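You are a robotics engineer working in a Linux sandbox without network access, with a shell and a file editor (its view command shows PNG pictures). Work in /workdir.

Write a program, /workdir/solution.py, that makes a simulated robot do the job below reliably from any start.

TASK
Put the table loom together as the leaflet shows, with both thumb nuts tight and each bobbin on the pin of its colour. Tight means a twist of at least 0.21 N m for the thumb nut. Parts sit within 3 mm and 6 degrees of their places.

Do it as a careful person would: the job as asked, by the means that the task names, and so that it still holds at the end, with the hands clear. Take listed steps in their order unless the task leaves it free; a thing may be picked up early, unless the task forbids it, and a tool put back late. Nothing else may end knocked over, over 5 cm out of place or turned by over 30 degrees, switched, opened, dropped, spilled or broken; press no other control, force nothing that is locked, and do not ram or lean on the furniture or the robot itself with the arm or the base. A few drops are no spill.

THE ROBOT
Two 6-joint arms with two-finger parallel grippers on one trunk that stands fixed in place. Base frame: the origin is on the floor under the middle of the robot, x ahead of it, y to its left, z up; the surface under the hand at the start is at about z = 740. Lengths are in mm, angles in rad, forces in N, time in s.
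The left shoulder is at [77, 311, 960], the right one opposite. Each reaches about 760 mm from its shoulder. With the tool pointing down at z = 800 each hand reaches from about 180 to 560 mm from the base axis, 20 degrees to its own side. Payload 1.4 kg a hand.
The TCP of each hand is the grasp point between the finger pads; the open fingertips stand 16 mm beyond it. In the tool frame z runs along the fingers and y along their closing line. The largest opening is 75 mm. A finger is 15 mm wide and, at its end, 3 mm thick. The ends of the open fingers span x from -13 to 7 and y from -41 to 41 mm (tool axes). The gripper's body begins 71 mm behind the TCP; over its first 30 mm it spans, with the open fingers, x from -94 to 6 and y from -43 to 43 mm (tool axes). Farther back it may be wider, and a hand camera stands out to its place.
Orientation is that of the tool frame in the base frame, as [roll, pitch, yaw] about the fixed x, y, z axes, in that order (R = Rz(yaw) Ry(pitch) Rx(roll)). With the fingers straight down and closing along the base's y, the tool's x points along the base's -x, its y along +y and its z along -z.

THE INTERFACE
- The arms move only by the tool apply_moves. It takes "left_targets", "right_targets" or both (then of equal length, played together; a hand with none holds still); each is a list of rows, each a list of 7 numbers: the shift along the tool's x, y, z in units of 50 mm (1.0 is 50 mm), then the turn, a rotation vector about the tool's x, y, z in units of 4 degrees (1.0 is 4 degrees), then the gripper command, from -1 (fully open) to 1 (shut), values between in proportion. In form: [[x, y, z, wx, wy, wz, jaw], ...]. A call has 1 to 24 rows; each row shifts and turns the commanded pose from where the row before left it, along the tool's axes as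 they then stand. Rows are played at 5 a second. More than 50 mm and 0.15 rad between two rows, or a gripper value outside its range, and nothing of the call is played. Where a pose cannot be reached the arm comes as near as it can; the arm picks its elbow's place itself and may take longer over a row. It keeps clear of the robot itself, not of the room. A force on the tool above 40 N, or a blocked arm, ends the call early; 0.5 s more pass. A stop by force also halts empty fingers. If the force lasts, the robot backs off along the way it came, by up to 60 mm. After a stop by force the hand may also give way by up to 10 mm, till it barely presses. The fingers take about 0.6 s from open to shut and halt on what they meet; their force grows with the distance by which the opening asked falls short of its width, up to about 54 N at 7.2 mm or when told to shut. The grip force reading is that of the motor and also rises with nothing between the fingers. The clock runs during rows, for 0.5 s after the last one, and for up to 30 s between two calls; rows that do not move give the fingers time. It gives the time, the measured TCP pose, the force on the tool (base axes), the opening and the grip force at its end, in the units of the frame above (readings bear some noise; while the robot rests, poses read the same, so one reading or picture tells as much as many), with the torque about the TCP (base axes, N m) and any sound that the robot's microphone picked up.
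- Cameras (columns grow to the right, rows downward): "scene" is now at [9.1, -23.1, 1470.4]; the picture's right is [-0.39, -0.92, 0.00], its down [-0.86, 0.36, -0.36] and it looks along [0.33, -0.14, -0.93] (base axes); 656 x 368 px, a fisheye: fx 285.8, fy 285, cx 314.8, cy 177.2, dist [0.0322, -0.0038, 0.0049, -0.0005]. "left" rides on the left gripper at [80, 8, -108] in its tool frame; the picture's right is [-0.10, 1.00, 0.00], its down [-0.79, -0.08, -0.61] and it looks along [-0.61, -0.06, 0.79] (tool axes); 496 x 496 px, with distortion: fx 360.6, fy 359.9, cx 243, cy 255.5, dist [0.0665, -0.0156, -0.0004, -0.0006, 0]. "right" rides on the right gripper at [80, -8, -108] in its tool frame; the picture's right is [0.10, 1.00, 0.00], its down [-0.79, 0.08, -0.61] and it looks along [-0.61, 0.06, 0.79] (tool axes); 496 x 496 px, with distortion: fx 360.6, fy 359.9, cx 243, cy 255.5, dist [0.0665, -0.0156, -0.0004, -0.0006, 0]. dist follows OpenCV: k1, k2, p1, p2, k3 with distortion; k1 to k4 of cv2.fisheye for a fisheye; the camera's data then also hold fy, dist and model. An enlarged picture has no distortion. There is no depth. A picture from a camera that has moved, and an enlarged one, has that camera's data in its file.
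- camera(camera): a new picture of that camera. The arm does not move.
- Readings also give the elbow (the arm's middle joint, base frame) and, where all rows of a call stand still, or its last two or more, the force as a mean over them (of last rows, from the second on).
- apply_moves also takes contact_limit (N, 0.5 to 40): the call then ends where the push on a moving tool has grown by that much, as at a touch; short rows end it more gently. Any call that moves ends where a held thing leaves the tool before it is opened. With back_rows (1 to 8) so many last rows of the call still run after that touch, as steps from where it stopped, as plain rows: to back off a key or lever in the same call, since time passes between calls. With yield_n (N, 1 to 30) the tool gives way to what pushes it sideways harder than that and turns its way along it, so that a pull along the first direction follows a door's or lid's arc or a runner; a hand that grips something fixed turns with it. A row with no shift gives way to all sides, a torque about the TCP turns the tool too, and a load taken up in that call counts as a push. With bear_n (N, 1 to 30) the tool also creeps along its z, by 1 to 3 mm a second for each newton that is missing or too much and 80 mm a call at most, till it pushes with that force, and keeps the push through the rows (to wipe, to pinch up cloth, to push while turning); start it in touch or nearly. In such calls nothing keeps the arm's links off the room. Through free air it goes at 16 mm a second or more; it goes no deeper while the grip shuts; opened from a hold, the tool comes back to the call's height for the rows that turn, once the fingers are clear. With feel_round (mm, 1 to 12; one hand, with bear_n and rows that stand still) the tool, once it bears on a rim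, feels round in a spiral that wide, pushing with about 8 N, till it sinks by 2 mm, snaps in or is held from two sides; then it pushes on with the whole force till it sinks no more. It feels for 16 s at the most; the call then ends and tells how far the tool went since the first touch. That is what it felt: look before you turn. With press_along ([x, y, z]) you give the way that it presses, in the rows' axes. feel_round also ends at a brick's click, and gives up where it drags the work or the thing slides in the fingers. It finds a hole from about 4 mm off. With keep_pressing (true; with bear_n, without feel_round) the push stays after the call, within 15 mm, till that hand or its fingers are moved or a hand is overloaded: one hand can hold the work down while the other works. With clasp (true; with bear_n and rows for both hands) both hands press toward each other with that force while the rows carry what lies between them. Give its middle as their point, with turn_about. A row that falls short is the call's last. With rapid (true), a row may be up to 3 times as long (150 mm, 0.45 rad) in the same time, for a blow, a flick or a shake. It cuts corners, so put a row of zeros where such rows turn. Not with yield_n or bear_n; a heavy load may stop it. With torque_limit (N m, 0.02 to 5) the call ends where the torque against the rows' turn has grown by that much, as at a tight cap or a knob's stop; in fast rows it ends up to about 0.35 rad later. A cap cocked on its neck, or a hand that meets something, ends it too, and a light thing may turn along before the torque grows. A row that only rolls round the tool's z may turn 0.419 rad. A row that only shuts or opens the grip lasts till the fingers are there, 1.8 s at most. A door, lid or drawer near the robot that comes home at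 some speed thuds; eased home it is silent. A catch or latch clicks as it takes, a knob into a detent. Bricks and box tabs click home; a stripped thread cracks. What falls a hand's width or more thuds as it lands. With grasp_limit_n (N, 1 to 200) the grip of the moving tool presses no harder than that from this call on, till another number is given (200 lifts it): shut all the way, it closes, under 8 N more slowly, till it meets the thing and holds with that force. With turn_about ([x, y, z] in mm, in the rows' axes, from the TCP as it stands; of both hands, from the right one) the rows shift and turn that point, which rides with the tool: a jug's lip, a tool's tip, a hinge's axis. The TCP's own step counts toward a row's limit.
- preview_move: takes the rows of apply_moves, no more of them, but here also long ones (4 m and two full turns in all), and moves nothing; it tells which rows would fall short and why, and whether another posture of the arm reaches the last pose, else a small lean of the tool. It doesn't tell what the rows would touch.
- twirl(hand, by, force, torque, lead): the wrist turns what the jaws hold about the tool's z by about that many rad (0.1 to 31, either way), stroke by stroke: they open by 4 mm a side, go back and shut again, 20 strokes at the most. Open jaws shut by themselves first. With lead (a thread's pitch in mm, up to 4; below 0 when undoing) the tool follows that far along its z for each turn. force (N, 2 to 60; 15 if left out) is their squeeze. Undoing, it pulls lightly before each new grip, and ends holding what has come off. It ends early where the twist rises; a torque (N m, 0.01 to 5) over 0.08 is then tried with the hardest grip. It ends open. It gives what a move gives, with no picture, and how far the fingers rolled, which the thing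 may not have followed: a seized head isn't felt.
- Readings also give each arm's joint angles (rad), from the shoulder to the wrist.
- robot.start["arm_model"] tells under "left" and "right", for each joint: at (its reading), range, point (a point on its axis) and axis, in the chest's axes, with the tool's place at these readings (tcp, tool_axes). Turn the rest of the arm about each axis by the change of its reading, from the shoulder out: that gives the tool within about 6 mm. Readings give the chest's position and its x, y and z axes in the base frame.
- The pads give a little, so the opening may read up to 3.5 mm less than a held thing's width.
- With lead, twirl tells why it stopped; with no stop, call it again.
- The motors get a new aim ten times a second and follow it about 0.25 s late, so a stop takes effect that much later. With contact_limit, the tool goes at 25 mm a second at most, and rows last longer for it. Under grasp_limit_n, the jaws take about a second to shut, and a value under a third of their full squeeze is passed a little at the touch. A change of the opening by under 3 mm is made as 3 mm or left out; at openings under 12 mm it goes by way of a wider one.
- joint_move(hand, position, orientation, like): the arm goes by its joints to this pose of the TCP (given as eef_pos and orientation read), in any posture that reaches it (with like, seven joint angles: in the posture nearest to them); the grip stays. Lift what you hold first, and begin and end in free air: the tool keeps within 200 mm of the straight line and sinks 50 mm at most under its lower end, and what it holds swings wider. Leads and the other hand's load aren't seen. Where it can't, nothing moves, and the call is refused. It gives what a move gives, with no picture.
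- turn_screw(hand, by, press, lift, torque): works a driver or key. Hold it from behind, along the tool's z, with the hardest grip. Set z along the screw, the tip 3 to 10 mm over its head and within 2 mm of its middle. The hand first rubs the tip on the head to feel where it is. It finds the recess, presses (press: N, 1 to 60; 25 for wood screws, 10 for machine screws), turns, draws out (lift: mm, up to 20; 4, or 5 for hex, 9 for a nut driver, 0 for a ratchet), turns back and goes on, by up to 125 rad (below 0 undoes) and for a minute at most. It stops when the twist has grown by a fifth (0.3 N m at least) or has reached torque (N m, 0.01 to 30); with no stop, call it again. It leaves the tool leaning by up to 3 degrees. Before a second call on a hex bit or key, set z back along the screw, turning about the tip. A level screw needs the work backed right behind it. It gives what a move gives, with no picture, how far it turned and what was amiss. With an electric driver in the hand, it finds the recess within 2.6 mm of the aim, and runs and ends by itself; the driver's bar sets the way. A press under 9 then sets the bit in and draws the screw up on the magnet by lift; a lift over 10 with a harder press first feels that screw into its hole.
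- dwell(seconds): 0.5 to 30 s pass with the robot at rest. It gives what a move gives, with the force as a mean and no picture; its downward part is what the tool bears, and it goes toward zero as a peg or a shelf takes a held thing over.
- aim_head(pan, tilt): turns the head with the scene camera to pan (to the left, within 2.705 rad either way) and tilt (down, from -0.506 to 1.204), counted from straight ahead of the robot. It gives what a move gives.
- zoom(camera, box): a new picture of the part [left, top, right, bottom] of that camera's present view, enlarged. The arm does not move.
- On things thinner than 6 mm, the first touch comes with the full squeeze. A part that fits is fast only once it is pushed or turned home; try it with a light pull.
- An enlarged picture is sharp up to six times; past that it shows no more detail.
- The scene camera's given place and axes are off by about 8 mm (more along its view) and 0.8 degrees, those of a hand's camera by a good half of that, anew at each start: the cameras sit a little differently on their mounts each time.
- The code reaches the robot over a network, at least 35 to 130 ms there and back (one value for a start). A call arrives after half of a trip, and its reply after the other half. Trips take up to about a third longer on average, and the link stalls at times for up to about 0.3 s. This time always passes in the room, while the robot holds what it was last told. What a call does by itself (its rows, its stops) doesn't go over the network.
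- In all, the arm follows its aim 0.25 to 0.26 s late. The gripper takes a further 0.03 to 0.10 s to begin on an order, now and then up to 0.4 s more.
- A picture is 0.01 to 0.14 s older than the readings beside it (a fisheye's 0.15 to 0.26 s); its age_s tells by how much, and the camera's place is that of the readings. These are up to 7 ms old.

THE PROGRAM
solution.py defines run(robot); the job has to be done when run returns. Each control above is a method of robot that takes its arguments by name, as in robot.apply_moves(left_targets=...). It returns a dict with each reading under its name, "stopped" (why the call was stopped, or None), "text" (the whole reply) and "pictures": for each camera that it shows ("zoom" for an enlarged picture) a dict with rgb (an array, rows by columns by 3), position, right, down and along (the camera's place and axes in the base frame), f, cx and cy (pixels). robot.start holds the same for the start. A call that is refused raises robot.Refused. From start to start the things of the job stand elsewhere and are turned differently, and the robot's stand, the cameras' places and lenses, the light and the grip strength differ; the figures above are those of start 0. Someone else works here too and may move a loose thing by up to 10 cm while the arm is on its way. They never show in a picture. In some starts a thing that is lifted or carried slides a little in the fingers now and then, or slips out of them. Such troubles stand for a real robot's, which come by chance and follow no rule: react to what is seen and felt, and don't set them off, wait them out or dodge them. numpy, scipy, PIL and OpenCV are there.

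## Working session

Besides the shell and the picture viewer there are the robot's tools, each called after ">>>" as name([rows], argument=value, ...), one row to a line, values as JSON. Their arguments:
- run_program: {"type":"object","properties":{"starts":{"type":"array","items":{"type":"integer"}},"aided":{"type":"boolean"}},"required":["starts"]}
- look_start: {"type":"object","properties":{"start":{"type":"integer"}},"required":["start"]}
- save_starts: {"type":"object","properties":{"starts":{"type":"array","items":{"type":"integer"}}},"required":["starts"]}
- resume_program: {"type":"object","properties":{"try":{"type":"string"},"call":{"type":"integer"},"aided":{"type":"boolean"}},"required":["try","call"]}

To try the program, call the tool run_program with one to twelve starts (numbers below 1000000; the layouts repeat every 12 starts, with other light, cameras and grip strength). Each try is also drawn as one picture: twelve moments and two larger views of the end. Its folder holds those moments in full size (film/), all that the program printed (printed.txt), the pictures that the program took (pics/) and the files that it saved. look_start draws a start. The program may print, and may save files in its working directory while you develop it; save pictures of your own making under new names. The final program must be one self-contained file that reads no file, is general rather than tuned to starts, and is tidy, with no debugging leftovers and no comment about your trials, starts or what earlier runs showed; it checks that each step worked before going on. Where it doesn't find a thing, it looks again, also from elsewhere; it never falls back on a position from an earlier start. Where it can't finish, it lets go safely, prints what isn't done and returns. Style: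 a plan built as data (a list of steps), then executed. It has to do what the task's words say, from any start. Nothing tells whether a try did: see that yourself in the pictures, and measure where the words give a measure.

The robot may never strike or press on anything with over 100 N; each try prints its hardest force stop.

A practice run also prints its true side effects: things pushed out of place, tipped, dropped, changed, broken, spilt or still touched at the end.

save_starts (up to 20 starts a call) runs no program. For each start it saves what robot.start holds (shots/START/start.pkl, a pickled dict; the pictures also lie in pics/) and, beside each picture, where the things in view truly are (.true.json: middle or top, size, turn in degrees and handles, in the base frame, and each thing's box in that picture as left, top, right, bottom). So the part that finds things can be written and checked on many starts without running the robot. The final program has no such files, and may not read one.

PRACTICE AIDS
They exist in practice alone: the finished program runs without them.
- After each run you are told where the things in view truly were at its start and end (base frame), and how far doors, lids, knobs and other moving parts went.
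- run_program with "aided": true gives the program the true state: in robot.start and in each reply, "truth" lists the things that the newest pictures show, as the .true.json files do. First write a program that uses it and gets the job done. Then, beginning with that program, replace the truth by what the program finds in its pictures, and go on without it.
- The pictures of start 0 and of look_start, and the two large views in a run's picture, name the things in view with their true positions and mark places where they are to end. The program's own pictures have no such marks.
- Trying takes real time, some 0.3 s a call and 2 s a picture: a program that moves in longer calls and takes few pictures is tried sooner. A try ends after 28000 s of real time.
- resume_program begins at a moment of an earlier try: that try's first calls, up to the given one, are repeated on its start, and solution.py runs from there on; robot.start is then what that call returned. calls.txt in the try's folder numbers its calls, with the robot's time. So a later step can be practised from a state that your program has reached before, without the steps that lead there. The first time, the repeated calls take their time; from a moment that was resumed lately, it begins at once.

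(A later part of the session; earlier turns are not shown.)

>>> run_program(starts=[12,13,14,15,16,17,18,19,20,21,22,23], aided=true)

```text
start 12: the program ran to its end; ended at 10 s after 16 calls; force stops 0; side effects: none; picture: runs/023_start12/film.png
truly, at the start (base frame, mm): loom side middle [560.0, 295.0, 797.0], turned -90.0 degrees; top rail middle [560.0, 195.0, 750.0], turned -90.0 degrees; loom side middle [560.0, 245.0, 797.0], turned -90.0 degrees; top rail middle [560.0, 145.0, 750.0], turned -90.0 degrees; kilim roller middle [585.0, -322.0, 760.0], turned -91.0 degrees; warp roller middle [648.0, -323.0, 760.0], turned -91.0 degrees; slatted heddle middle [560.0, 95.0, 803.0], turned 0.0 degrees; weaving comb middle [483.0, -411.0, 790.0], turned -1.0 degrees; red bobbin middle [519.0, -353.0, 766.0], turned -91.0 degrees; blue bobbin middle [521.0, -229.0, 766.0], turned -91.0 degrees; yellow bobbin middle [520.0, -291.0, 766.0], turned -91.0 degrees; thumb nut middle [458.0, -261.0, 751.0], turned 89.0 degrees; thumb nut middle [458.0, -326.0, 751.0], turned 89.0 degrees; red yarn tray middle [554.0, -322.0, 747.0], turned -91.0 degrees; orange napkin middle [619.0, -567.0, 758.0], its own corners [[627.0, -548.0, 741.0], [721.0, -593.0, 741.0], [531.0, -557.0, 780.0], [483.0, -553.0, 741.0]], 22% lying open; yellow t-shirt middle [635.0, 434.0, 775.0], its own corners (two of the hem, then the upper outer ends) [[656.0, 344.0, 754.0], [669.0, 429.0, 742.0], [707.0, 504.0, 741.0], [545.0, 395.0, 744.0]], the middle of its top edge [594.0, 520.0, 744.0], 22% lying open
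truly, at the end (base frame, mm): loom side middle [560.0, 295.0, 797.0], turned -90.0 degrees; top rail middle [560.0, 195.0, 750.0], turned -90.0 degrees; loom side middle [560.0, 245.0, 797.0], turned -90.0 degrees; top rail middle [560.0, 145.0, 750.0], turned -90.0 degrees; kilim roller middle [585.0, -322.0, 760.0], turned -91.0 degrees; warp roller middle [648.0, -323.0, 760.0], turned -91.0 degrees; slatted heddle middle [560.0, 95.0, 803.0], turned 0.0 degrees; weaving comb middle [483.0, -411.0, 790.0], turned -1.0 degrees; red bobbin middle [519.0, -353.0, 766.0], turned -91.0 degrees; blue bobbin middle [521.0, -229.0, 766.0], turned -91.0 degrees; yellow bobbin middle [520.0, -291.0, 766.0], turned -91.0 degrees; thumb nut middle [458.0, -261.0, 751.0], turned 89.0 degrees; thumb nut middle [458.0, -326.0, 751.0], turned 89.0 degrees; red yarn tray middle [554.0, -322.0, 747.0], turned -91.0 degrees; yellow t-shirt middle [635.0, 434.0, 775.0], its own corners (two of the hem, then the upper outer ends) [[656.0, 344.0, 754.0], [669.0, 429.0, 742.0], [707.0, 504.0, 741.0], [545.0, 395.0, 744.0]], the middle of its top edge [594.0, 520.0, 744.0], 22% lying open; red frame tray middle [560.0, 195.0, 747.0], turned -90.0 degrees

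start 13: the program ran to its end; ended at 10 s after 16 calls; force stops 0; side effects: none; picture: runs/023_start13/film.png
truly, at the start (base frame, mm): loom side middle [560.0, 295.0, 797.0], turned -90.0 degrees; top rail middle [560.0, 195.0, 750.0], turned -90.0 degrees; loom side middle [560.0, 245.0, 797.0], turned -90.0 degrees; top rail middle [560.0, 145.0, 750.0], turned -90.0 degrees; kilim roller middle [585.0, -340.0, 760.0], turned -91.0 degrees; warp roller middle [648.0, -342.0, 760.0], turned -91.0 degrees; slatted heddle middle [560.0, 95.0, 803.0], turned 0.0 degrees; weaving comb middle [483.0, -429.0, 790.0], turned -1.0 degrees; red bobbin middle [520.0, -371.0, 766.0], turned -91.0 degrees; blue bobbin middle [522.0, -247.0, 766.0], turned -91.0 degrees; yellow bobbin middle [508.0, -325.0, 766.0], turned -81.0 degrees; thumb nut middle [459.0, -278.0, 751.0], turned 89.0 degrees; thumb nut middle [458.0, -343.0, 751.0], turned 89.0 degrees; red yarn tray middle [554.0, -340.0, 747.0], turned -91.0 degrees; orange napkin middle [619.0, -567.0, 758.0], its own corners [[627.0, -548.0, 741.0], [721.0, -593.0, 741.0], [531.0, -557.0, 780.0], [483.0, -553.0, 741.0]], 22% lying open; yellow t-shirt middle [635.0, 434.0, 775.0], its own corners (two of the hem, then the upper outer ends) [[656.0, 344.0, 754.0], [669.0, 429.0, 742.0], [707.0, 504.0, 741.0], [545.0, 395.0, 744.0]], the middle of its top edge [594.0, 520.0, 744.0], 22% lying open
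truly, at the end (base frame, mm): loom side middle [560.0, 295.0, 797.0], turned -90.0 degrees; top rail middle [560.0, 195.0, 750.0], turned -90.0 degrees; loom side middle [560.0, 245.0, 797.0], turned -90.0 degrees; top rail middle [560.0, 145.0, 750.0], turned -90.0 degrees; kilim roller middle [585.0, -340.0, 760.0], turned -91.0 degrees; warp roller middle [648.0, -342.0, 760.0], turned -91.0 degrees; slatted heddle middle [560.0, 95.0, 803.0], turned 0.0 degrees; weaving comb middle [483.0, -429.0, 790.0], turned -1.0 degrees; red bobbin middle [520.0, -371.0, 766.0], turned -91.0 degrees; blue bobbin middle [522.0, -247.0, 766.0], turned -91.0 degrees; yellow bobbin middle [508.0, -325.0, 766.0], turned -81.0 degrees; thumb nut middle [459.0, -278.0, 751.0], turned 89.0 degrees; thumb nut middle [458.0, -343.0, 751.0], turned 89.0 degrees; red yarn tray middle [554.0, -340.0, 747.0], turned -91.0 degrees; yellow t-shirt middle [635.0, 434.0, 775.0], its own corners (two of the hem, then the upper outer ends) [[656.0, 344.0, 754.0], [669.0, 429.0, 742.0], [707.0, 504.0, 741.0], [545.0, 395.0, 744.0]], the middle of its top edge [594.0, 520.0, 744.0], 22% lying open; red frame tray middle [560.0, 195.0, 747.0], turned -90.0 degrees

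start 14: the program ran to its end; ended at 10 s after 16 calls; force stops 0; side effects: none; picture: runs/023_start14/film.png
truly, at the start (base frame, mm): loom side middle [560.0, 295.0, 797.0], turned -90.0 degrees; top rail middle [560.0, 195.0, 750.0], turned -90.0 degrees; loom side middle [560.0, 245.0, 797.0], turned -90.0 degrees; top rail middle [560.0, 145.0, 750.0], turned -90.0 degrees; kilim roller middle [581.0, -336.0, 760.0], turned -88.0 degrees; warp roller middle [644.0, -334.0, 760.0], turned -88.0 degrees; slatted heddle middle [560.0, 95.0, 803.0], turned 0.0 degrees; weaving comb middle [482.0, -429.0, 790.0], turned 2.0 degrees; red bobbin middle [534.0, -390.0, 766.0], turned 97.0 degrees; blue bobbin middle [513.0, -246.0, 766.0], turned -88.0 degrees; yellow bobbin middle [524.0, -327.0, 766.0], turned 145.0 degrees; thumb nut middle [452.0, -280.0, 751.0], turned 92.0 degrees; thumb nut middle [454.0, -345.0, 751.0], turned 92.0 degrees; red yarn tray middle [550.0, -337.0, 747.0], turned -88.0 degrees; orange napkin middle [619.0, -567.0, 758.0], its own corners [[627.0, -548.0, 741.0], [721.0, -593.0, 741.0], [531.0, -557.0, 780.0], [483.0, -553.0, 741.0]], 22% lying open; yellow t-shirt middle [635.0, 434.0, 775.0], its own corners (two of the hem, then the upper outer ends) [[656.0, 344.0, 754.0], [669.0, 429.0, 742.0], [707.0, 504.0, 741.0], [545.0, 395.0, 744.0]], the middle of its top edge [594.0, 520.0, 744.0], 22% lying open
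truly, at the end (base frame, mm): loom side middle [560.0, 295.0, 797.0], turned -90.0 degrees; top rail middle [560.0, 195.0, 750.0], turned -90.0 degrees; loom side middle [560.0, 245.0, 797.0], turned -90.0 degrees; top rail middle [560.0, 145.0, 750.0], turned -90.0 degrees; kilim roller middle [581.0, -336.0, 760.0], turned -88.0 degrees; warp roller middle [644.0, -334.0, 760.0], turned -88.0 degrees; slatted heddle middle [560.0, 95.0, 803.0], turned 0.0 degrees; weaving comb middle [482.0, -429.0, 790.0], turned 2.0 degrees; red bobbin middle [534.0, -390.0, 766.0], turned 97.0 degrees; blue bobbin middle [513.0, -246.0, 766.0], turned -88.0 degrees; yellow bobbin middle [524.0, -327.0, 766.0], turned 145.0 degrees; thumb nut middle [452.0, -280.0, 751.0], turned 92.0 degrees; thumb nut middle [454.0, -345.0, 751.0], turned 92.0 degrees; red yarn tray middle [550.0, -337.0, 747.0], turned -88.0 degrees; yellow t-shirt middle [635.0, 434.0, 775.0], its own corners (two of the hem, then the upper outer ends) [[656.0, 344.0, 754.0], [669.0, 429.0, 742.0], [707.0, 504.0, 741.0], [545.0, 395.0, 744.0]], the middle of its top edge [594.0, 520.0, 744.0], 22% lying open; red frame tray middle [560.0, 195.0, 747.0], turned -90.0 degrees

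start 15: the program ran to its end; ended at 11 s after 16 calls; force stops 0; side effects: none; picture: runs/023_start15/film.png
truly, at the start (base frame, mm): loom side middle [560.0, 395.0, 797.0], turned -90.0 degrees; top rail middle [560.0, 295.0, 750.0], turned -90.0 degrees; loom side middle [560.0, 345.0, 797.0], turned -90.0 degrees; top rail middle [560.0, 245.0, 750.0], turned -90.0 degrees; kilim roller middle [591.0, -235.0, 760.0], turned -90.0 degrees; warp roller middle [654.0, -235.0, 760.0], turned -90.0 degrees; slatted heddle middle [560.0, 195.0, 803.0], turned 0.0 degrees; weaving comb middle [490.0, -325.0, 790.0], turned 0.0 degrees; red bobbin middle [526.0, -267.0, 766.0], turned -90.0 degrees; blue bobbin middle [526.0, -143.0, 766.0], turned -90.0 degrees; yellow bobbin middle [541.0, -200.0, 766.0], turned 30.0 degrees; thumb nut middle [464.0, -175.0, 751.0], turned 90.0 degrees; thumb nut middle [464.0, -240.0, 751.0], turned 90.0 degrees; red frame tray middle [560.0, 295.0, 747.0], turned -90.0 degrees; orange napkin middle [619.0, -467.0, 758.0], its own corners [[628.0, -448.0, 741.0], [721.0, -492.0, 741.0], [531.0, -457.0, 780.0], [483.0, -453.0, 741.0]], 22% lying open; red yarn tray middle [560.0, -235.0, 747.0], turned -90.0 degrees
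truly, at the end (base frame, mm): loom side middle [560.0, 395.0, 797.0], turned -90.0 degrees; top rail middle [560.0, 295.0, 750.0], turned -90.0 degrees; loom side middle [560.0, 345.0, 797.0], turned -90.0 degrees; top rail middle [560.0, 245.0, 750.0], turned -90.0 degrees; kilim roller middle [591.0, -235.0, 760.0], turned -90.0 degrees; warp roller middle [654.0, -235.0, 760.0], turned -90.0 degrees; slatted heddle middle [560.0, 195.0, 803.0], turned 0.0 degrees; weaving comb middle [490.0, -325.0, 790.0], turned 0.0 degrees; red bobbin middle [526.0, -267.0, 766.0], turned -90.0 degrees; blue bobbin middle [526.0, -143.0, 766.0], turned -90.0 degrees; yellow bobbin middle [541.0, -200.0, 766.0], turned 30.0 degrees; thumb nut middle [464.0, -175.0, 751.0], turned 90.0 degrees; thumb nut middle [464.0, -240.0, 751.0], turned 90.0 degrees; red frame tray middle [560.0, 295.0, 747.0], turned -90.0 degrees; red yarn tray middle [560.0, -235.0, 747.0], turned -90.0 degrees; orange napkin middle [619.0, -467.0, 758.0], its own corners [[628.0, -448.0, 741.0], [721.0, -492.0, 741.0], [531.0, -457.0, 780.0], [483.0, -453.0, 741.0]], 22% lying open

start 16: the program ran to its end; ended at 10 s after 16 calls; force stops 0; side effects: none; picture: runs/023_start16/film.png
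truly, at the start (base frame, mm): loom side middle [560.0, 245.0, 797.0], turned -90.0 degrees; top rail middle [560.0, 145.0, 750.0], turned -90.0 degrees; loom side middle [560.0, 195.0, 797.0], turned -90.0 degrees; top rail middle [560.0, 95.0, 750.0], turned -90.0 degrees; kilim roller middle [587.0, -381.0, 760.0], turned -90.0 degrees; warp roller middle [650.0, -381.0, 760.0], turned -90.0 degrees; slatted heddle middle [560.0, 45.0, 803.0], turned 0.0 degrees; weaving comb middle [486.0, -471.0, 790.0], turned 0.0 degrees; red bobbin middle [540.0, -395.0, 766.0], turned -179.0 degrees; blue bobbin middle [523.0, -289.0, 766.0], turned -90.0 degrees; yellow bobbin middle [522.0, -351.0, 766.0], turned -90.0 degrees; thumb nut middle [461.0, -321.0, 751.0], turned 90.0 degrees; thumb nut middle [460.0, -386.0, 751.0], turned 90.0 degrees; red yarn tray middle [556.0, -381.0, 747.0], turned -90.0 degrees; yellow t-shirt middle [635.0, 384.0, 775.0], its own corners (two of the hem, then the upper outer ends) [[656.0, 294.0, 754.0], [669.0, 379.0, 742.0], [707.0, 454.0, 741.0], [545.0, 345.0, 744.0]], the middle of its top edge [594.0, 470.0, 744.0], 22% lying open; orange napkin middle [619.0, -617.0, 758.0], its own corners [[627.0, -598.0, 741.0], [721.0, -643.0, 741.0], [531.0, -607.0, 780.0], [483.0, -603.0, 741.0]], 22% lying open
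truly, at the end (base frame, mm): loom side middle [560.0, 245.0, 797.0], turned -90.0 degrees; top rail middle [560.0, 145.0, 750.0], turned -90.0 degrees; loom side middle [560.0, 195.0, 797.0], turned -90.0 degrees; top rail middle [560.0, 95.0, 750.0], turned -90.0 degrees; kilim roller middle [587.0, -381.0, 760.0], turned -90.0 degrees; warp roller middle [650.0, -381.0, 760.0], turned -90.0 degrees; slatted heddle middle [560.0, 45.0, 803.0], turned 0.0 degrees; weaving comb middle [486.0, -471.0, 790.0], turned 0.0 degrees; red bobbin middle [540.0, -395.0, 766.0], turned -179.0 degrees; blue bobbin middle [523.0, -289.0, 766.0], turned -90.0 degrees; yellow bobbin middle [522.0, -351.0, 766.0], turned -90.0 degrees; thumb nut middle [461.0, -321.0, 751.0], turned 90.0 degrees; thumb nut middle [460.0, -386.0, 751.0], turned 90.0 degrees; red yarn tray middle [556.0, -381.0, 747.0], turned -90.0 degrees; yellow t-shirt middle [635.0, 384.0, 775.0], its own corners (two of the hem, then the upper outer ends) [[656.0, 294.0, 754.0], [669.0, 379.0, 742.0], [707.0, 454.0, 741.0], [545.0, 345.0, 744.0]], the middle of its top edge [594.0, 470.0, 744.0], 22% lying open; red frame tray middle [560.0, 145.0, 747.0], turned -90.0 degrees

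start 17: the program ran to its end; ended at 10 s after 16 calls; force stops 0; side effects: none; picture: runs/023_start17/film.png
truly, at the start (base frame, mm): loom side middle [549.0, 237.0, 797.0], turned -86.0 degrees; top rail middle [555.0, 138.0, 750.0], turned -86.0 degrees; loom side middle [552.0, 188.0, 797.0], turned -86.0 degrees; top rail middle [558.0, 88.0, 750.0], turned -86.0 degrees; kilim roller middle [584.0, -376.0, 760.0], turned -87.0 degrees; warp roller middle [647.0, -373.0, 760.0], turned -87.0 degrees; slatted heddle middle [561.0, 38.0, 803.0], turned 4.0 degrees; weaving comb middle [487.0, -471.0, 790.0], turned 3.0 degrees; red bobbin middle [521.0, -411.0, 766.0], turned -87.0 degrees; blue bobbin middle [515.0, -287.0, 766.0], turned -87.0 degrees; yellow bobbin middle [518.0, -349.0, 766.0], turned -87.0 degrees; thumb nut middle [454.0, -322.0, 751.0], turned 93.0 degrees; thumb nut middle [457.0, -387.0, 751.0], turned 93.0 degrees; red yarn tray middle [553.0, -378.0, 747.0], turned -87.0 degrees; yellow t-shirt middle [635.0, 384.0, 775.0], its own corners (two of the hem, then the upper outer ends) [[656.0, 294.0, 754.0], [669.0, 379.0, 742.0], [707.0, 454.0, 741.0], [545.0, 345.0, 744.0]], the middle of its top edge [594.0, 470.0, 744.0], 22% lying open; orange napkin middle [619.0, -617.0, 758.0], its own corners [[627.0, -598.0, 741.0], [721.0, -643.0, 741.0], [531.0, -607.0, 780.0], [483.0, -603.0, 741.0]], 22% lying open
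truly, at the end (base frame, mm): loom side middle [549.0, 237.0, 797.0], turned -86.0 degrees; top rail middle [555.0, 138.0, 750.0], turned -86.0 degrees; loom side middle [552.0, 188.0, 797.0], turned -86.0 degrees; top rail middle [558.0, 88.0, 750.0], turned -86.0 degrees; kilim roller middle [584.0, -376.0, 760.0], turned -87.0 degrees; warp roller middle [647.0, -373.0, 760.0], turned -87.0 degrees; slatted heddle middle [561.0, 38.0, 803.0], turned 4.0 degrees; weaving comb middle [487.0, -471.0, 790.0], turned 3.0 degrees; red bobbin middle [521.0, -411.0, 766.0], turned -87.0 degrees; blue bobbin middle [515.0, -287.0, 766.0], turned -87.0 degrees; yellow bobbin middle [518.0, -349.0, 766.0], turned -87.0 degrees; thumb nut middle [454.0, -322.0, 751.0], turned 93.0 degrees; thumb nut middle [457.0, -387.0, 751.0], turned 93.0 degrees; red yarn tray middle [553.0, -378.0, 747.0], turned -87.0 degrees; yellow t-shirt middle [635.0, 384.0, 775.0], its own corners (two of the hem, then the upper outer ends) [[656.0, 294.0, 754.0], [669.0, 379.0, 742.0], [707.0, 454.0, 741.0], [545.0, 345.0, 744.0]], the middle of its top edge [594.0, 470.0, 744.0], 22% lying open; red frame tray middle [555.0, 138.0, 747.0], turned -86.0 degrees

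start 18: the program ran to its end; ended at 11 s after 16 calls; force stops 0; side effects: none; picture: runs/023_start18/film.png
truly, at the start (base frame, mm): loom side middle [560.0, 395.0, 797.0], turned -90.0 degrees; top rail middle [560.0, 295.0, 750.0], turned -90.0 degrees; loom side middle [560.0, 345.0, 797.0], turned -90.0 degrees; top rail middle [560.0, 245.0, 750.0], turned -90.0 degrees; kilim roller middle [580.0, -235.0, 760.0], turned -91.0 degrees; warp roller middle [643.0, -236.0, 760.0], turned -91.0 degrees; slatted heddle middle [560.0, 195.0, 803.0], turned 0.0 degrees; weaving comb middle [478.0, -324.0, 790.0], turned -1.0 degrees; red bobbin middle [515.0, -266.0, 766.0], turned -91.0 degrees; blue bobbin middle [517.0, -142.0, 766.0], turned -91.0 degrees; yellow bobbin middle [516.0, -204.0, 766.0], turned -91.0 degrees; thumb nut middle [454.0, -173.0, 751.0], turned 89.0 degrees; thumb nut middle [453.0, -238.0, 751.0], turned 89.0 degrees; red frame tray middle [560.0, 295.0, 747.0], turned -90.0 degrees; loom board middle [585.0, 30.0, 766.0], turned -90.0 degrees; orange napkin middle [619.0, -467.0, 758.0], its own corners [[628.0, -448.0, 741.0], [721.0, -492.0, 741.0], [531.0, -457.0, 780.0], [483.0, -453.0, 741.0]], 22% lying open
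truly, at the end (base frame, mm): loom side middle [560.0, 395.0, 797.0], turned -90.0 degrees; top rail middle [560.0, 295.0, 750.0], turned -90.0 degrees; loom side middle [560.0, 345.0, 797.0], turned -90.0 degrees; top rail middle [560.0, 245.0, 750.0], turned -90.0 degrees; kilim roller middle [580.0, -235.0, 760.0], turned -91.0 degrees; warp roller middle [643.0, -236.0, 760.0], turned -91.0 degrees; slatted heddle middle [560.0, 195.0, 803.0], turned 0.0 degrees; weaving comb middle [478.0, -324.0, 790.0], turned -1.0 degrees; red bobbin middle [515.0, -266.0, 766.0], turned -91.0 degrees; blue bobbin middle [517.0, -142.0, 766.0], turned -91.0 degrees; yellow bobbin middle [516.0, -204.0, 766.0], turned -91.0 degrees; thumb nut middle [454.0, -173.0, 751.0], turned 89.0 degrees; thumb nut middle [453.0, -238.0, 751.0], turned 89.0 degrees; red frame tray middle [560.0, 295.0, 747.0], turned -90.0 degrees; red yarn tray middle [550.0, -235.0, 747.0], turned -91.0 degrees; orange napkin middle [619.0, -467.0, 758.0], its own corners [[628.0, -448.0, 741.0], [721.0, -492.0, 741.0], [531.0, -457.0, 780.0], [483.0, -453.0, 741.0]], 22% lying open

start 19: the program ran to its end; ended at 11 s after 16 calls; force stops 0; side effects: none; picture: runs/023_start19/film.png
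truly, at the start (base frame, mm): loom side middle [560.0, 295.0, 797.0], turned -90.0 degrees; top rail middle [560.0, 195.0, 750.0], turned -90.0 degrees; loom side middle [560.0, 245.0, 797.0], turned -90.0 degrees; top rail middle [560.0, 145.0, 750.0], turned -90.0 degrees; kilim roller middle [598.0, -336.0, 760.0], turned -88.0 degrees; warp roller middle [661.0, -334.0, 760.0], turned -88.0 degrees; slatted heddle middle [560.0, 95.0, 803.0], turned 0.0 degrees; weaving comb middle [500.0, -429.0, 790.0], turned 2.0 degrees; red bobbin middle [523.0, -369.0, 766.0], turned -167.0 degrees; blue bobbin middle [530.0, -246.0, 766.0], turned -88.0 degrees; yellow bobbin middle [532.0, -308.0, 766.0], turned -88.0 degrees; thumb nut middle [469.0, -280.0, 751.0], turned 92.0 degrees; thumb nut middle [471.0, -345.0, 751.0], turned 92.0 degrees; red yarn tray middle [567.0, -337.0, 747.0], turned -88.0 degrees; yellow t-shirt middle [635.0, 434.0, 775.0], its own corners (two of the hem, then the upper outer ends) [[656.0, 344.0, 754.0], [669.0, 429.0, 742.0], [707.0, 504.0, 741.0], [545.0, 395.0, 744.0]], the middle of its top edge [594.0, 520.0, 744.0], 22% lying open; orange napkin middle [619.0, -567.0, 758.0], its own corners [[627.0, -548.0, 741.0], [721.0, -593.0, 741.0], [531.0, -557.0, 780.0], [483.0, -553.0, 741.0]], 22% lying open
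truly, at the end (base frame, mm): loom side middle [560.0, 295.0, 797.0], turned -90.0 degrees; top rail middle [560.0, 195.0, 750.0], turned -90.0 degrees; loom side middle [560.0, 245.0, 797.0], turned -90.0 degrees; top rail middle [560.0, 145.0, 750.0], turned -90.0 degrees; kilim roller middle [598.0, -336.0, 760.0], turned -88.0 degrees; warp roller middle [661.0, -334.0, 760.0], turned -88.0 degrees; slatted heddle middle [560.0, 95.0, 803.0], turned 0.0 degrees; weaving comb middle [500.0, -429.0, 790.0], turned 2.0 degrees; red bobbin middle [523.0, -369.0, 766.0], turned -167.0 degrees; blue bobbin middle [530.0, -246.0, 766.0], turned -88.0 degrees; yellow bobbin middle [532.0, -308.0, 766.0], turned -88.0 degrees; thumb nut middle [469.0, -280.0, 751.0], turned 92.0 degrees; thumb nut middle [471.0, -345.0, 751.0], turned 92.0 degrees; red yarn tray middle [567.0, -337.0, 747.0], turned -88.0 degrees; yellow t-shirt middle [635.0, 434.0, 775.0], its own corners (two of the hem, then the upper outer ends) [[656.0, 344.0, 754.0], [669.0, 429.0, 742.0], [707.0, 504.0, 741.0], [545.0, 395.0, 744.0]], the middle of its top edge [594.0, 520.0, 744.0], 22% lying open; red frame tray middle [560.0, 195.0, 747.0], turned -90.0 degrees

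start 20: the program ran to its end; ended at 11 s after 16 calls; force stops 0; side effects: none; picture: runs/023_start20/film.png
truly, at the start (base frame, mm): loom side middle [560.0, 295.0, 797.0], turned -90.0 degrees; top rail middle [560.0, 195.0, 750.0], turned -90.0 degrees; loom side middle [560.0, 245.0, 797.0], turned -90.0 degrees; top rail middle [560.0, 145.0, 750.0], turned -90.0 degrees; kilim roller middle [596.0, -325.0, 760.0], turned -92.0 degrees; warp roller middle [659.0, -328.0, 760.0], turned -92.0 degrees; slatted heddle middle [560.0, 95.0, 803.0], turned 0.0 degrees; weaving comb middle [492.0, -411.0, 790.0], turned -2.0 degrees; red bobbin middle [530.0, -354.0, 766.0], turned -92.0 degrees; blue bobbin middle [535.0, -231.0, 766.0], turned -92.0 degrees; yellow bobbin middle [533.0, -292.0, 766.0], turned -92.0 degrees; thumb nut middle [472.0, -260.0, 751.0], turned 88.0 degrees; thumb nut middle [469.0, -325.0, 751.0], turned 88.0 degrees; red yarn tray middle [566.0, -324.0, 747.0], turned -92.0 degrees; orange napkin middle [619.0, -567.0, 758.0], its own corners [[627.0, -548.0, 741.0], [721.0, -593.0, 741.0], [531.0, -557.0, 780.0], [483.0, -553.0, 741.0]], 22% lying open; yellow t-shirt middle [635.0, 434.0, 775.0], its own corners (two of the hem, then the upper outer ends) [[656.0, 344.0, 754.0], [669.0, 429.0, 742.0], [707.0, 504.0, 741.0], [545.0, 395.0, 744.0]], the middle of its top edge [594.0, 520.0, 744.0], 22% lying open
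truly, at the end (base frame, mm): loom side middle [560.0, 295.0, 797.0], turned -90.0 degrees; top rail middle [560.0, 195.0, 750.0], turned -90.0 degrees; loom side middle [560.0, 245.0, 797.0], turned -90.0 degrees; top rail middle [560.0, 145.0, 750.0], turned -90.0 degrees; kilim roller middle [596.0, -325.0, 760.0], turned -92.0 degrees; warp roller middle [659.0, -328.0, 760.0], turned -92.0 degrees; slatted heddle middle [560.0, 95.0, 803.0], turned 0.0 degrees; weaving comb middle [492.0, -411.0, 790.0], turned -2.0 degrees; red bobbin middle [530.0, -354.0, 766.0], turned -92.0 degrees; blue bobbin middle [535.0, -231.0, 766.0], turned -92.0 degrees; yellow bobbin middle [533.0, -292.0, 766.0], turned -92.0 degrees; thumb nut middle [472.0, -260.0, 751.0], turned 88.0 degrees; thumb nut middle [469.0, -325.0, 751.0], turned 88.0 degrees; red yarn tray middle [566.0, -324.0, 747.0], turned -92.0 degrees; yellow t-shirt middle [635.0, 434.0, 775.0], its own corners (two of the hem, then the upper outer ends) [[656.0, 344.0, 754.0], [669.0, 429.0, 742.0], [707.0, 504.0, 741.0], [545.0, 395.0, 744.0]], the middle of its top edge [594.0, 520.0, 744.0], 22% lying open; red frame tray middle [560.0, 195.0, 747.0], turned -90.0 degrees

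start 21: the program ran to its end; ended at 11 s after 16 calls; force stops 0; side effects: none; picture: runs/023_start21/film.png
truly, at the start (base frame, mm): loom side middle [560.0, 395.0, 797.0], turned -90.0 degrees; top rail middle [560.0, 295.0, 750.0], turned -90.0 degrees; loom side middle [560.0, 345.0, 797.0], turned -90.0 degrees; top rail middle [560.0, 245.0, 750.0], turned -90.0 degrees; kilim roller middle [591.0, -235.0, 760.0], turned -90.0 degrees; warp roller middle [654.0, -235.0, 760.0], turned -90.0 degrees; slatted heddle middle [560.0, 195.0, 803.0], turned 0.0 degrees; weaving comb middle [490.0, -325.0, 790.0], turned 0.0 degrees; red bobbin middle [526.0, -267.0, 766.0], turned -90.0 degrees; blue bobbin middle [526.0, -143.0, 766.0], turned -90.0 degrees; yellow bobbin middle [513.0, -210.0, 766.0], turned 85.0 degrees; thumb nut middle [464.0, -175.0, 751.0], turned 90.0 degrees; thumb nut middle [464.0, -240.0, 751.0], turned 90.0 degrees; orange napkin middle [619.0, -467.0, 758.0], its own corners [[627.0, -448.0, 741.0], [721.0, -493.0, 741.0], [531.0, -457.0, 780.0], [483.0, -453.0, 741.0]], 22% lying open; red yarn tray middle [560.0, -235.0, 747.0], turned -90.0 degrees
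truly, at the end (base frame, mm): loom side middle [560.0, 395.0, 797.0], turned -90.0 degrees; top rail middle [560.0, 295.0, 750.0], turned -90.0 degrees; loom side middle [560.0, 345.0, 797.0], turned -90.0 degrees; top rail middle [560.0, 245.0, 750.0], turned -90.0 degrees; kilim roller middle [591.0, -235.0, 760.0], turned -90.0 degrees; warp roller middle [654.0, -235.0, 760.0], turned -90.0 degrees; slatted heddle middle [560.0, 195.0, 803.0], turned 0.0 degrees; weaving comb middle [490.0, -325.0, 790.0], turned 0.0 degrees; red bobbin middle [526.0, -267.0, 766.0], turned -90.0 degrees; blue bobbin middle [526.0, -143.0, 766.0], turned -90.0 degrees; yellow bobbin middle [513.0, -210.0, 766.0], turned 85.0 degrees; thumb nut middle [464.0, -175.0, 751.0], turned 90.0 degrees; thumb nut middle [464.0, -240.0, 751.0], turned 90.0 degrees; red frame tray middle [560.0, 295.0, 747.0], turned -90.0 degrees; red yarn tray middle [560.0, -235.0, 747.0], turned -90.0 degrees; orange napkin middle [619.0, -467.0, 758.0], its own corners [[627.0, -448.0, 741.0], [721.0, -493.0, 741.0], [531.0, -457.0, 780.0], [483.0, -453.0, 741.0]], 22% lying open

start 22: the program ran to its end; ended at 11 s after 16 calls; force stops 0; side effects: none; picture: runs/023_start22/film.png
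truly, at the start (base frame, mm): loom side middle [560.0, 345.0, 797.0], turned -90.0 degrees; top rail middle [560.0, 245.0, 750.0], turned -90.0 degrees; loom side middle [560.0, 295.0, 797.0], turned -90.0 degrees; top rail middle [560.0, 195.0, 750.0], turned -90.0 degrees; kilim roller middle [602.0, -291.0, 760.0], turned -91.0 degrees; warp roller middle [665.0, -292.0, 760.0], turned -91.0 degrees; slatted heddle middle [560.0, 145.0, 803.0], turned 0.0 degrees; weaving comb middle [500.0, -379.0, 790.0], turned -1.0 degrees; red bobbin middle [537.0, -321.0, 766.0], turned -91.0 degrees; blue bobbin middle [539.0, -197.0, 766.0], turned -91.0 degrees; yellow bobbin middle [538.0, -259.0, 766.0], turned -91.0 degrees; thumb nut middle [476.0, -228.0, 751.0], turned 89.0 degrees; thumb nut middle [475.0, -293.0, 751.0], turned 89.0 degrees; red frame tray middle [560.0, 245.0, 747.0], turned -90.0 degrees; loom board middle [585.0, -20.0, 766.0], turned -90.0 degrees; red yarn tray middle [571.0, -290.0, 747.0], turned -91.0 degrees
truly, at the end (base frame, mm): loom side middle [560.0, 345.0, 797.0], turned -90.0 degrees; top rail middle [560.0, 245.0, 750.0], turned -90.0 degrees; loom side middle [560.0, 295.0, 797.0], turned -90.0 degrees; top rail middle [560.0, 195.0, 750.0], turned -90.0 degrees; kilim roller middle [602.0, -291.0, 760.0], turned -91.0 degrees; warp roller middle [665.0, -292.0, 760.0], turned -91.0 degrees; slatted heddle middle [560.0, 145.0, 803.0], turned 0.0 degrees; weaving comb middle [500.0, -379.0, 790.0], turned -1.0 degrees; red bobbin middle [537.0, -321.0, 766.0], turned -91.0 degrees; blue bobbin middle [539.0, -197.0, 766.0], turned -91.0 degrees; yellow bobbin middle [538.0, -259.0, 766.0], turned -91.0 degrees; thumb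 nut middle [476.0, -228.0, 751.0], turned 89.0 degrees; thumb nut middle [475.0, -293.0, 751.0], turned 89.0 degrees; red yarn tray middle [571.0, -290.0, 747.0], turned -91.0 degrees; red frame tray middle [560.0, 245.0, 747.0], turned -90.0 degrees; yellow t-shirt middle [634.0, 484.0, 775.0], its own corners (two of the hem, then the upper outer ends) [[655.0, 395.0, 754.0], [669.0, 479.0, 742.0], [706.0, 554.0, 741.0], [545.0, 445.0, 744.0]], the middle of its top edge [593.0, 570.0, 744.0], 22% lying open

start 23: the program ran to its end; ended at 10 s after 16 calls; force stops 0; side effects: none; picture: runs/023_start23/film.png
truly, at the start (base frame, mm): loom side middle [560.0, 295.0, 797.0], turned -90.0 degrees; top rail middle [560.0, 195.0, 750.0], turned -90.0 degrees; loom side middle [560.0, 245.0, 797.0], turned -90.0 degrees; top rail middle [560.0, 145.0, 750.0], turned -90.0 degrees; kilim roller middle [601.0, -331.0, 760.0], turned -90.0 degrees; warp roller middle [664.0, -331.0, 760.0], turned -90.0 degrees; slatted heddle middle [560.0, 95.0, 803.0], turned 0.0 degrees; weaving comb middle [500.0, -422.0, 790.0], turned 0.0 degrees; red bobbin middle [536.0, -363.0, 766.0], turned -90.0 degrees; blue bobbin middle [536.0, -239.0, 766.0], turned -90.0 degrees; yellow bobbin middle [536.0, -301.0, 766.0], turned -90.0 degrees; thumb nut middle [474.0, -272.0, 751.0], turned 90.0 degrees; thumb nut middle [474.0, -337.0, 751.0], turned 90.0 degrees; red yarn tray middle [570.0, -331.0, 747.0], turned -90.0 degrees; yellow t-shirt middle [635.0, 434.0, 775.0], its own corners (two of the hem, then the upper outer ends) [[656.0, 344.0, 754.0], [669.0, 429.0, 742.0], [707.0, 504.0, 741.0], [545.0, 395.0, 744.0]], the middle of its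 top edge [594.0, 520.0, 744.0], 22% lying open; orange napkin middle [619.0, -567.0, 758.0], its own corners [[627.0, -548.0, 741.0], [721.0, -593.0, 741.0], [531.0, -557.0, 780.0], [483.0, -553.0, 741.0]], 22% lying open
truly, at the end (base frame, mm): loom side middle [560.0, 295.0, 797.0], turned -90.0 degrees; top rail middle [560.0, 195.0, 750.0], turned -90.0 degrees; loom side middle [560.0, 245.0, 797.0], turned -90.0 degrees; top rail middle [560.0, 145.0, 750.0], turned -90.0 degrees; kilim roller middle [601.0, -331.0, 760.0], turned -90.0 degrees; warp roller middle [664.0, -331.0, 760.0], turned -90.0 degrees; slatted heddle middle [560.0, 95.0, 803.0], turned 0.0 degrees; weaving comb middle [500.0, -422.0, 790.0], turned 0.0 degrees; red bobbin middle [536.0, -363.0, 766.0], turned -90.0 degrees; blue bobbin middle [536.0, -239.0, 766.0], turned -90.0 degrees; yellow bobbin middle [536.0, -301.0, 766.0], turned -90.0 degrees; thumb nut middle [474.0, -272.0, 751.0], turned 90.0 degrees; thumb nut middle [474.0, -337.0, 751.0], turned 90.0 degrees; red yarn tray middle [570.0, -331.0, 747.0], turned -90.0 degrees; yellow t-shirt middle [635.0, 434.0, 775.0], its own corners (two of the hem, then the upper outer ends) [[656.0, 344.0, 754.0], [669.0, 429.0, 742.0], [707.0, 504.0, 741.0], [545.0, 395.0, 744.0]], the middle of its top edge [594.0, 520.0, 744.0], 22% lying open; red frame tray middle [560.0, 195.0, 747.0], turned -90.0 degrees
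```

```bash
cd /workdir; ls runs/023_start12; tail -qn1 runs/023_start*/trace.txt; cat runs/023_start*/printed.txt | head
python3 - <<'E'
import cv2,glob,numpy as np
ims=[cv2.imread(glob.glob(f'/workdir/runs/023_start{k}/pano_*.png')[0]) for k in range(12,24)]
print([i.shape for i in ims])
ims=[cv2.resize(i,(660,int(660*ims[0].shape[0]/ims[0].shape[1])),interpolation=cv2.INTER_AREA) for i in ims]
cv2.imwrite('/tmp/m.png',np.vstack([np.hstack(ims[i:i+3]) for i in range(0,12,3)]))
E
```

```text
calls.txt
film
film.png
ov
pano_14.pkl
pano_14.png
pics
printed.txt
solution.py
state_16.pkl
trace.txt
truth.pkl
[ 16   37s] end; robot time 35 cpu 2 clock None
[ 16   48s] end; robot time 47 cpu 2 clock None
[ 16   36s] end; robot time 35 cpu 2 clock None
[ 16   40s] end; robot time 38 cpu 2 clock None
[ 16   49s] end; robot time 48 cpu 2 clock None
[ 16   39s] end; robot time 37 cpu 2 clock None
[ 16   46s] end; robot time 44 cpu 2 clock None
[ 16   44s] end; robot time 42 cpu 2 clock None
[ 16   38s] end; robot time 36 cpu 2 clock None
[ 16   49s] end; robot time 48 cpu 2 clock None
[ 16   40s] end; robot time 39 cpu 2 clock None
[ 16   39s] end; robot time 38 cpu 2 clock None
[(833, 2709, 3), (834, 2709, 3), (834, 2710, 3), (836, 2711, 3), (834, 2710, 3), (834, 2709, 3), (833, 2710, 3), (835, 2710, 3), (835, 2710, 3), (833, 2711, 3), (834, 2711, 3), (834, 2709, 3)]
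```

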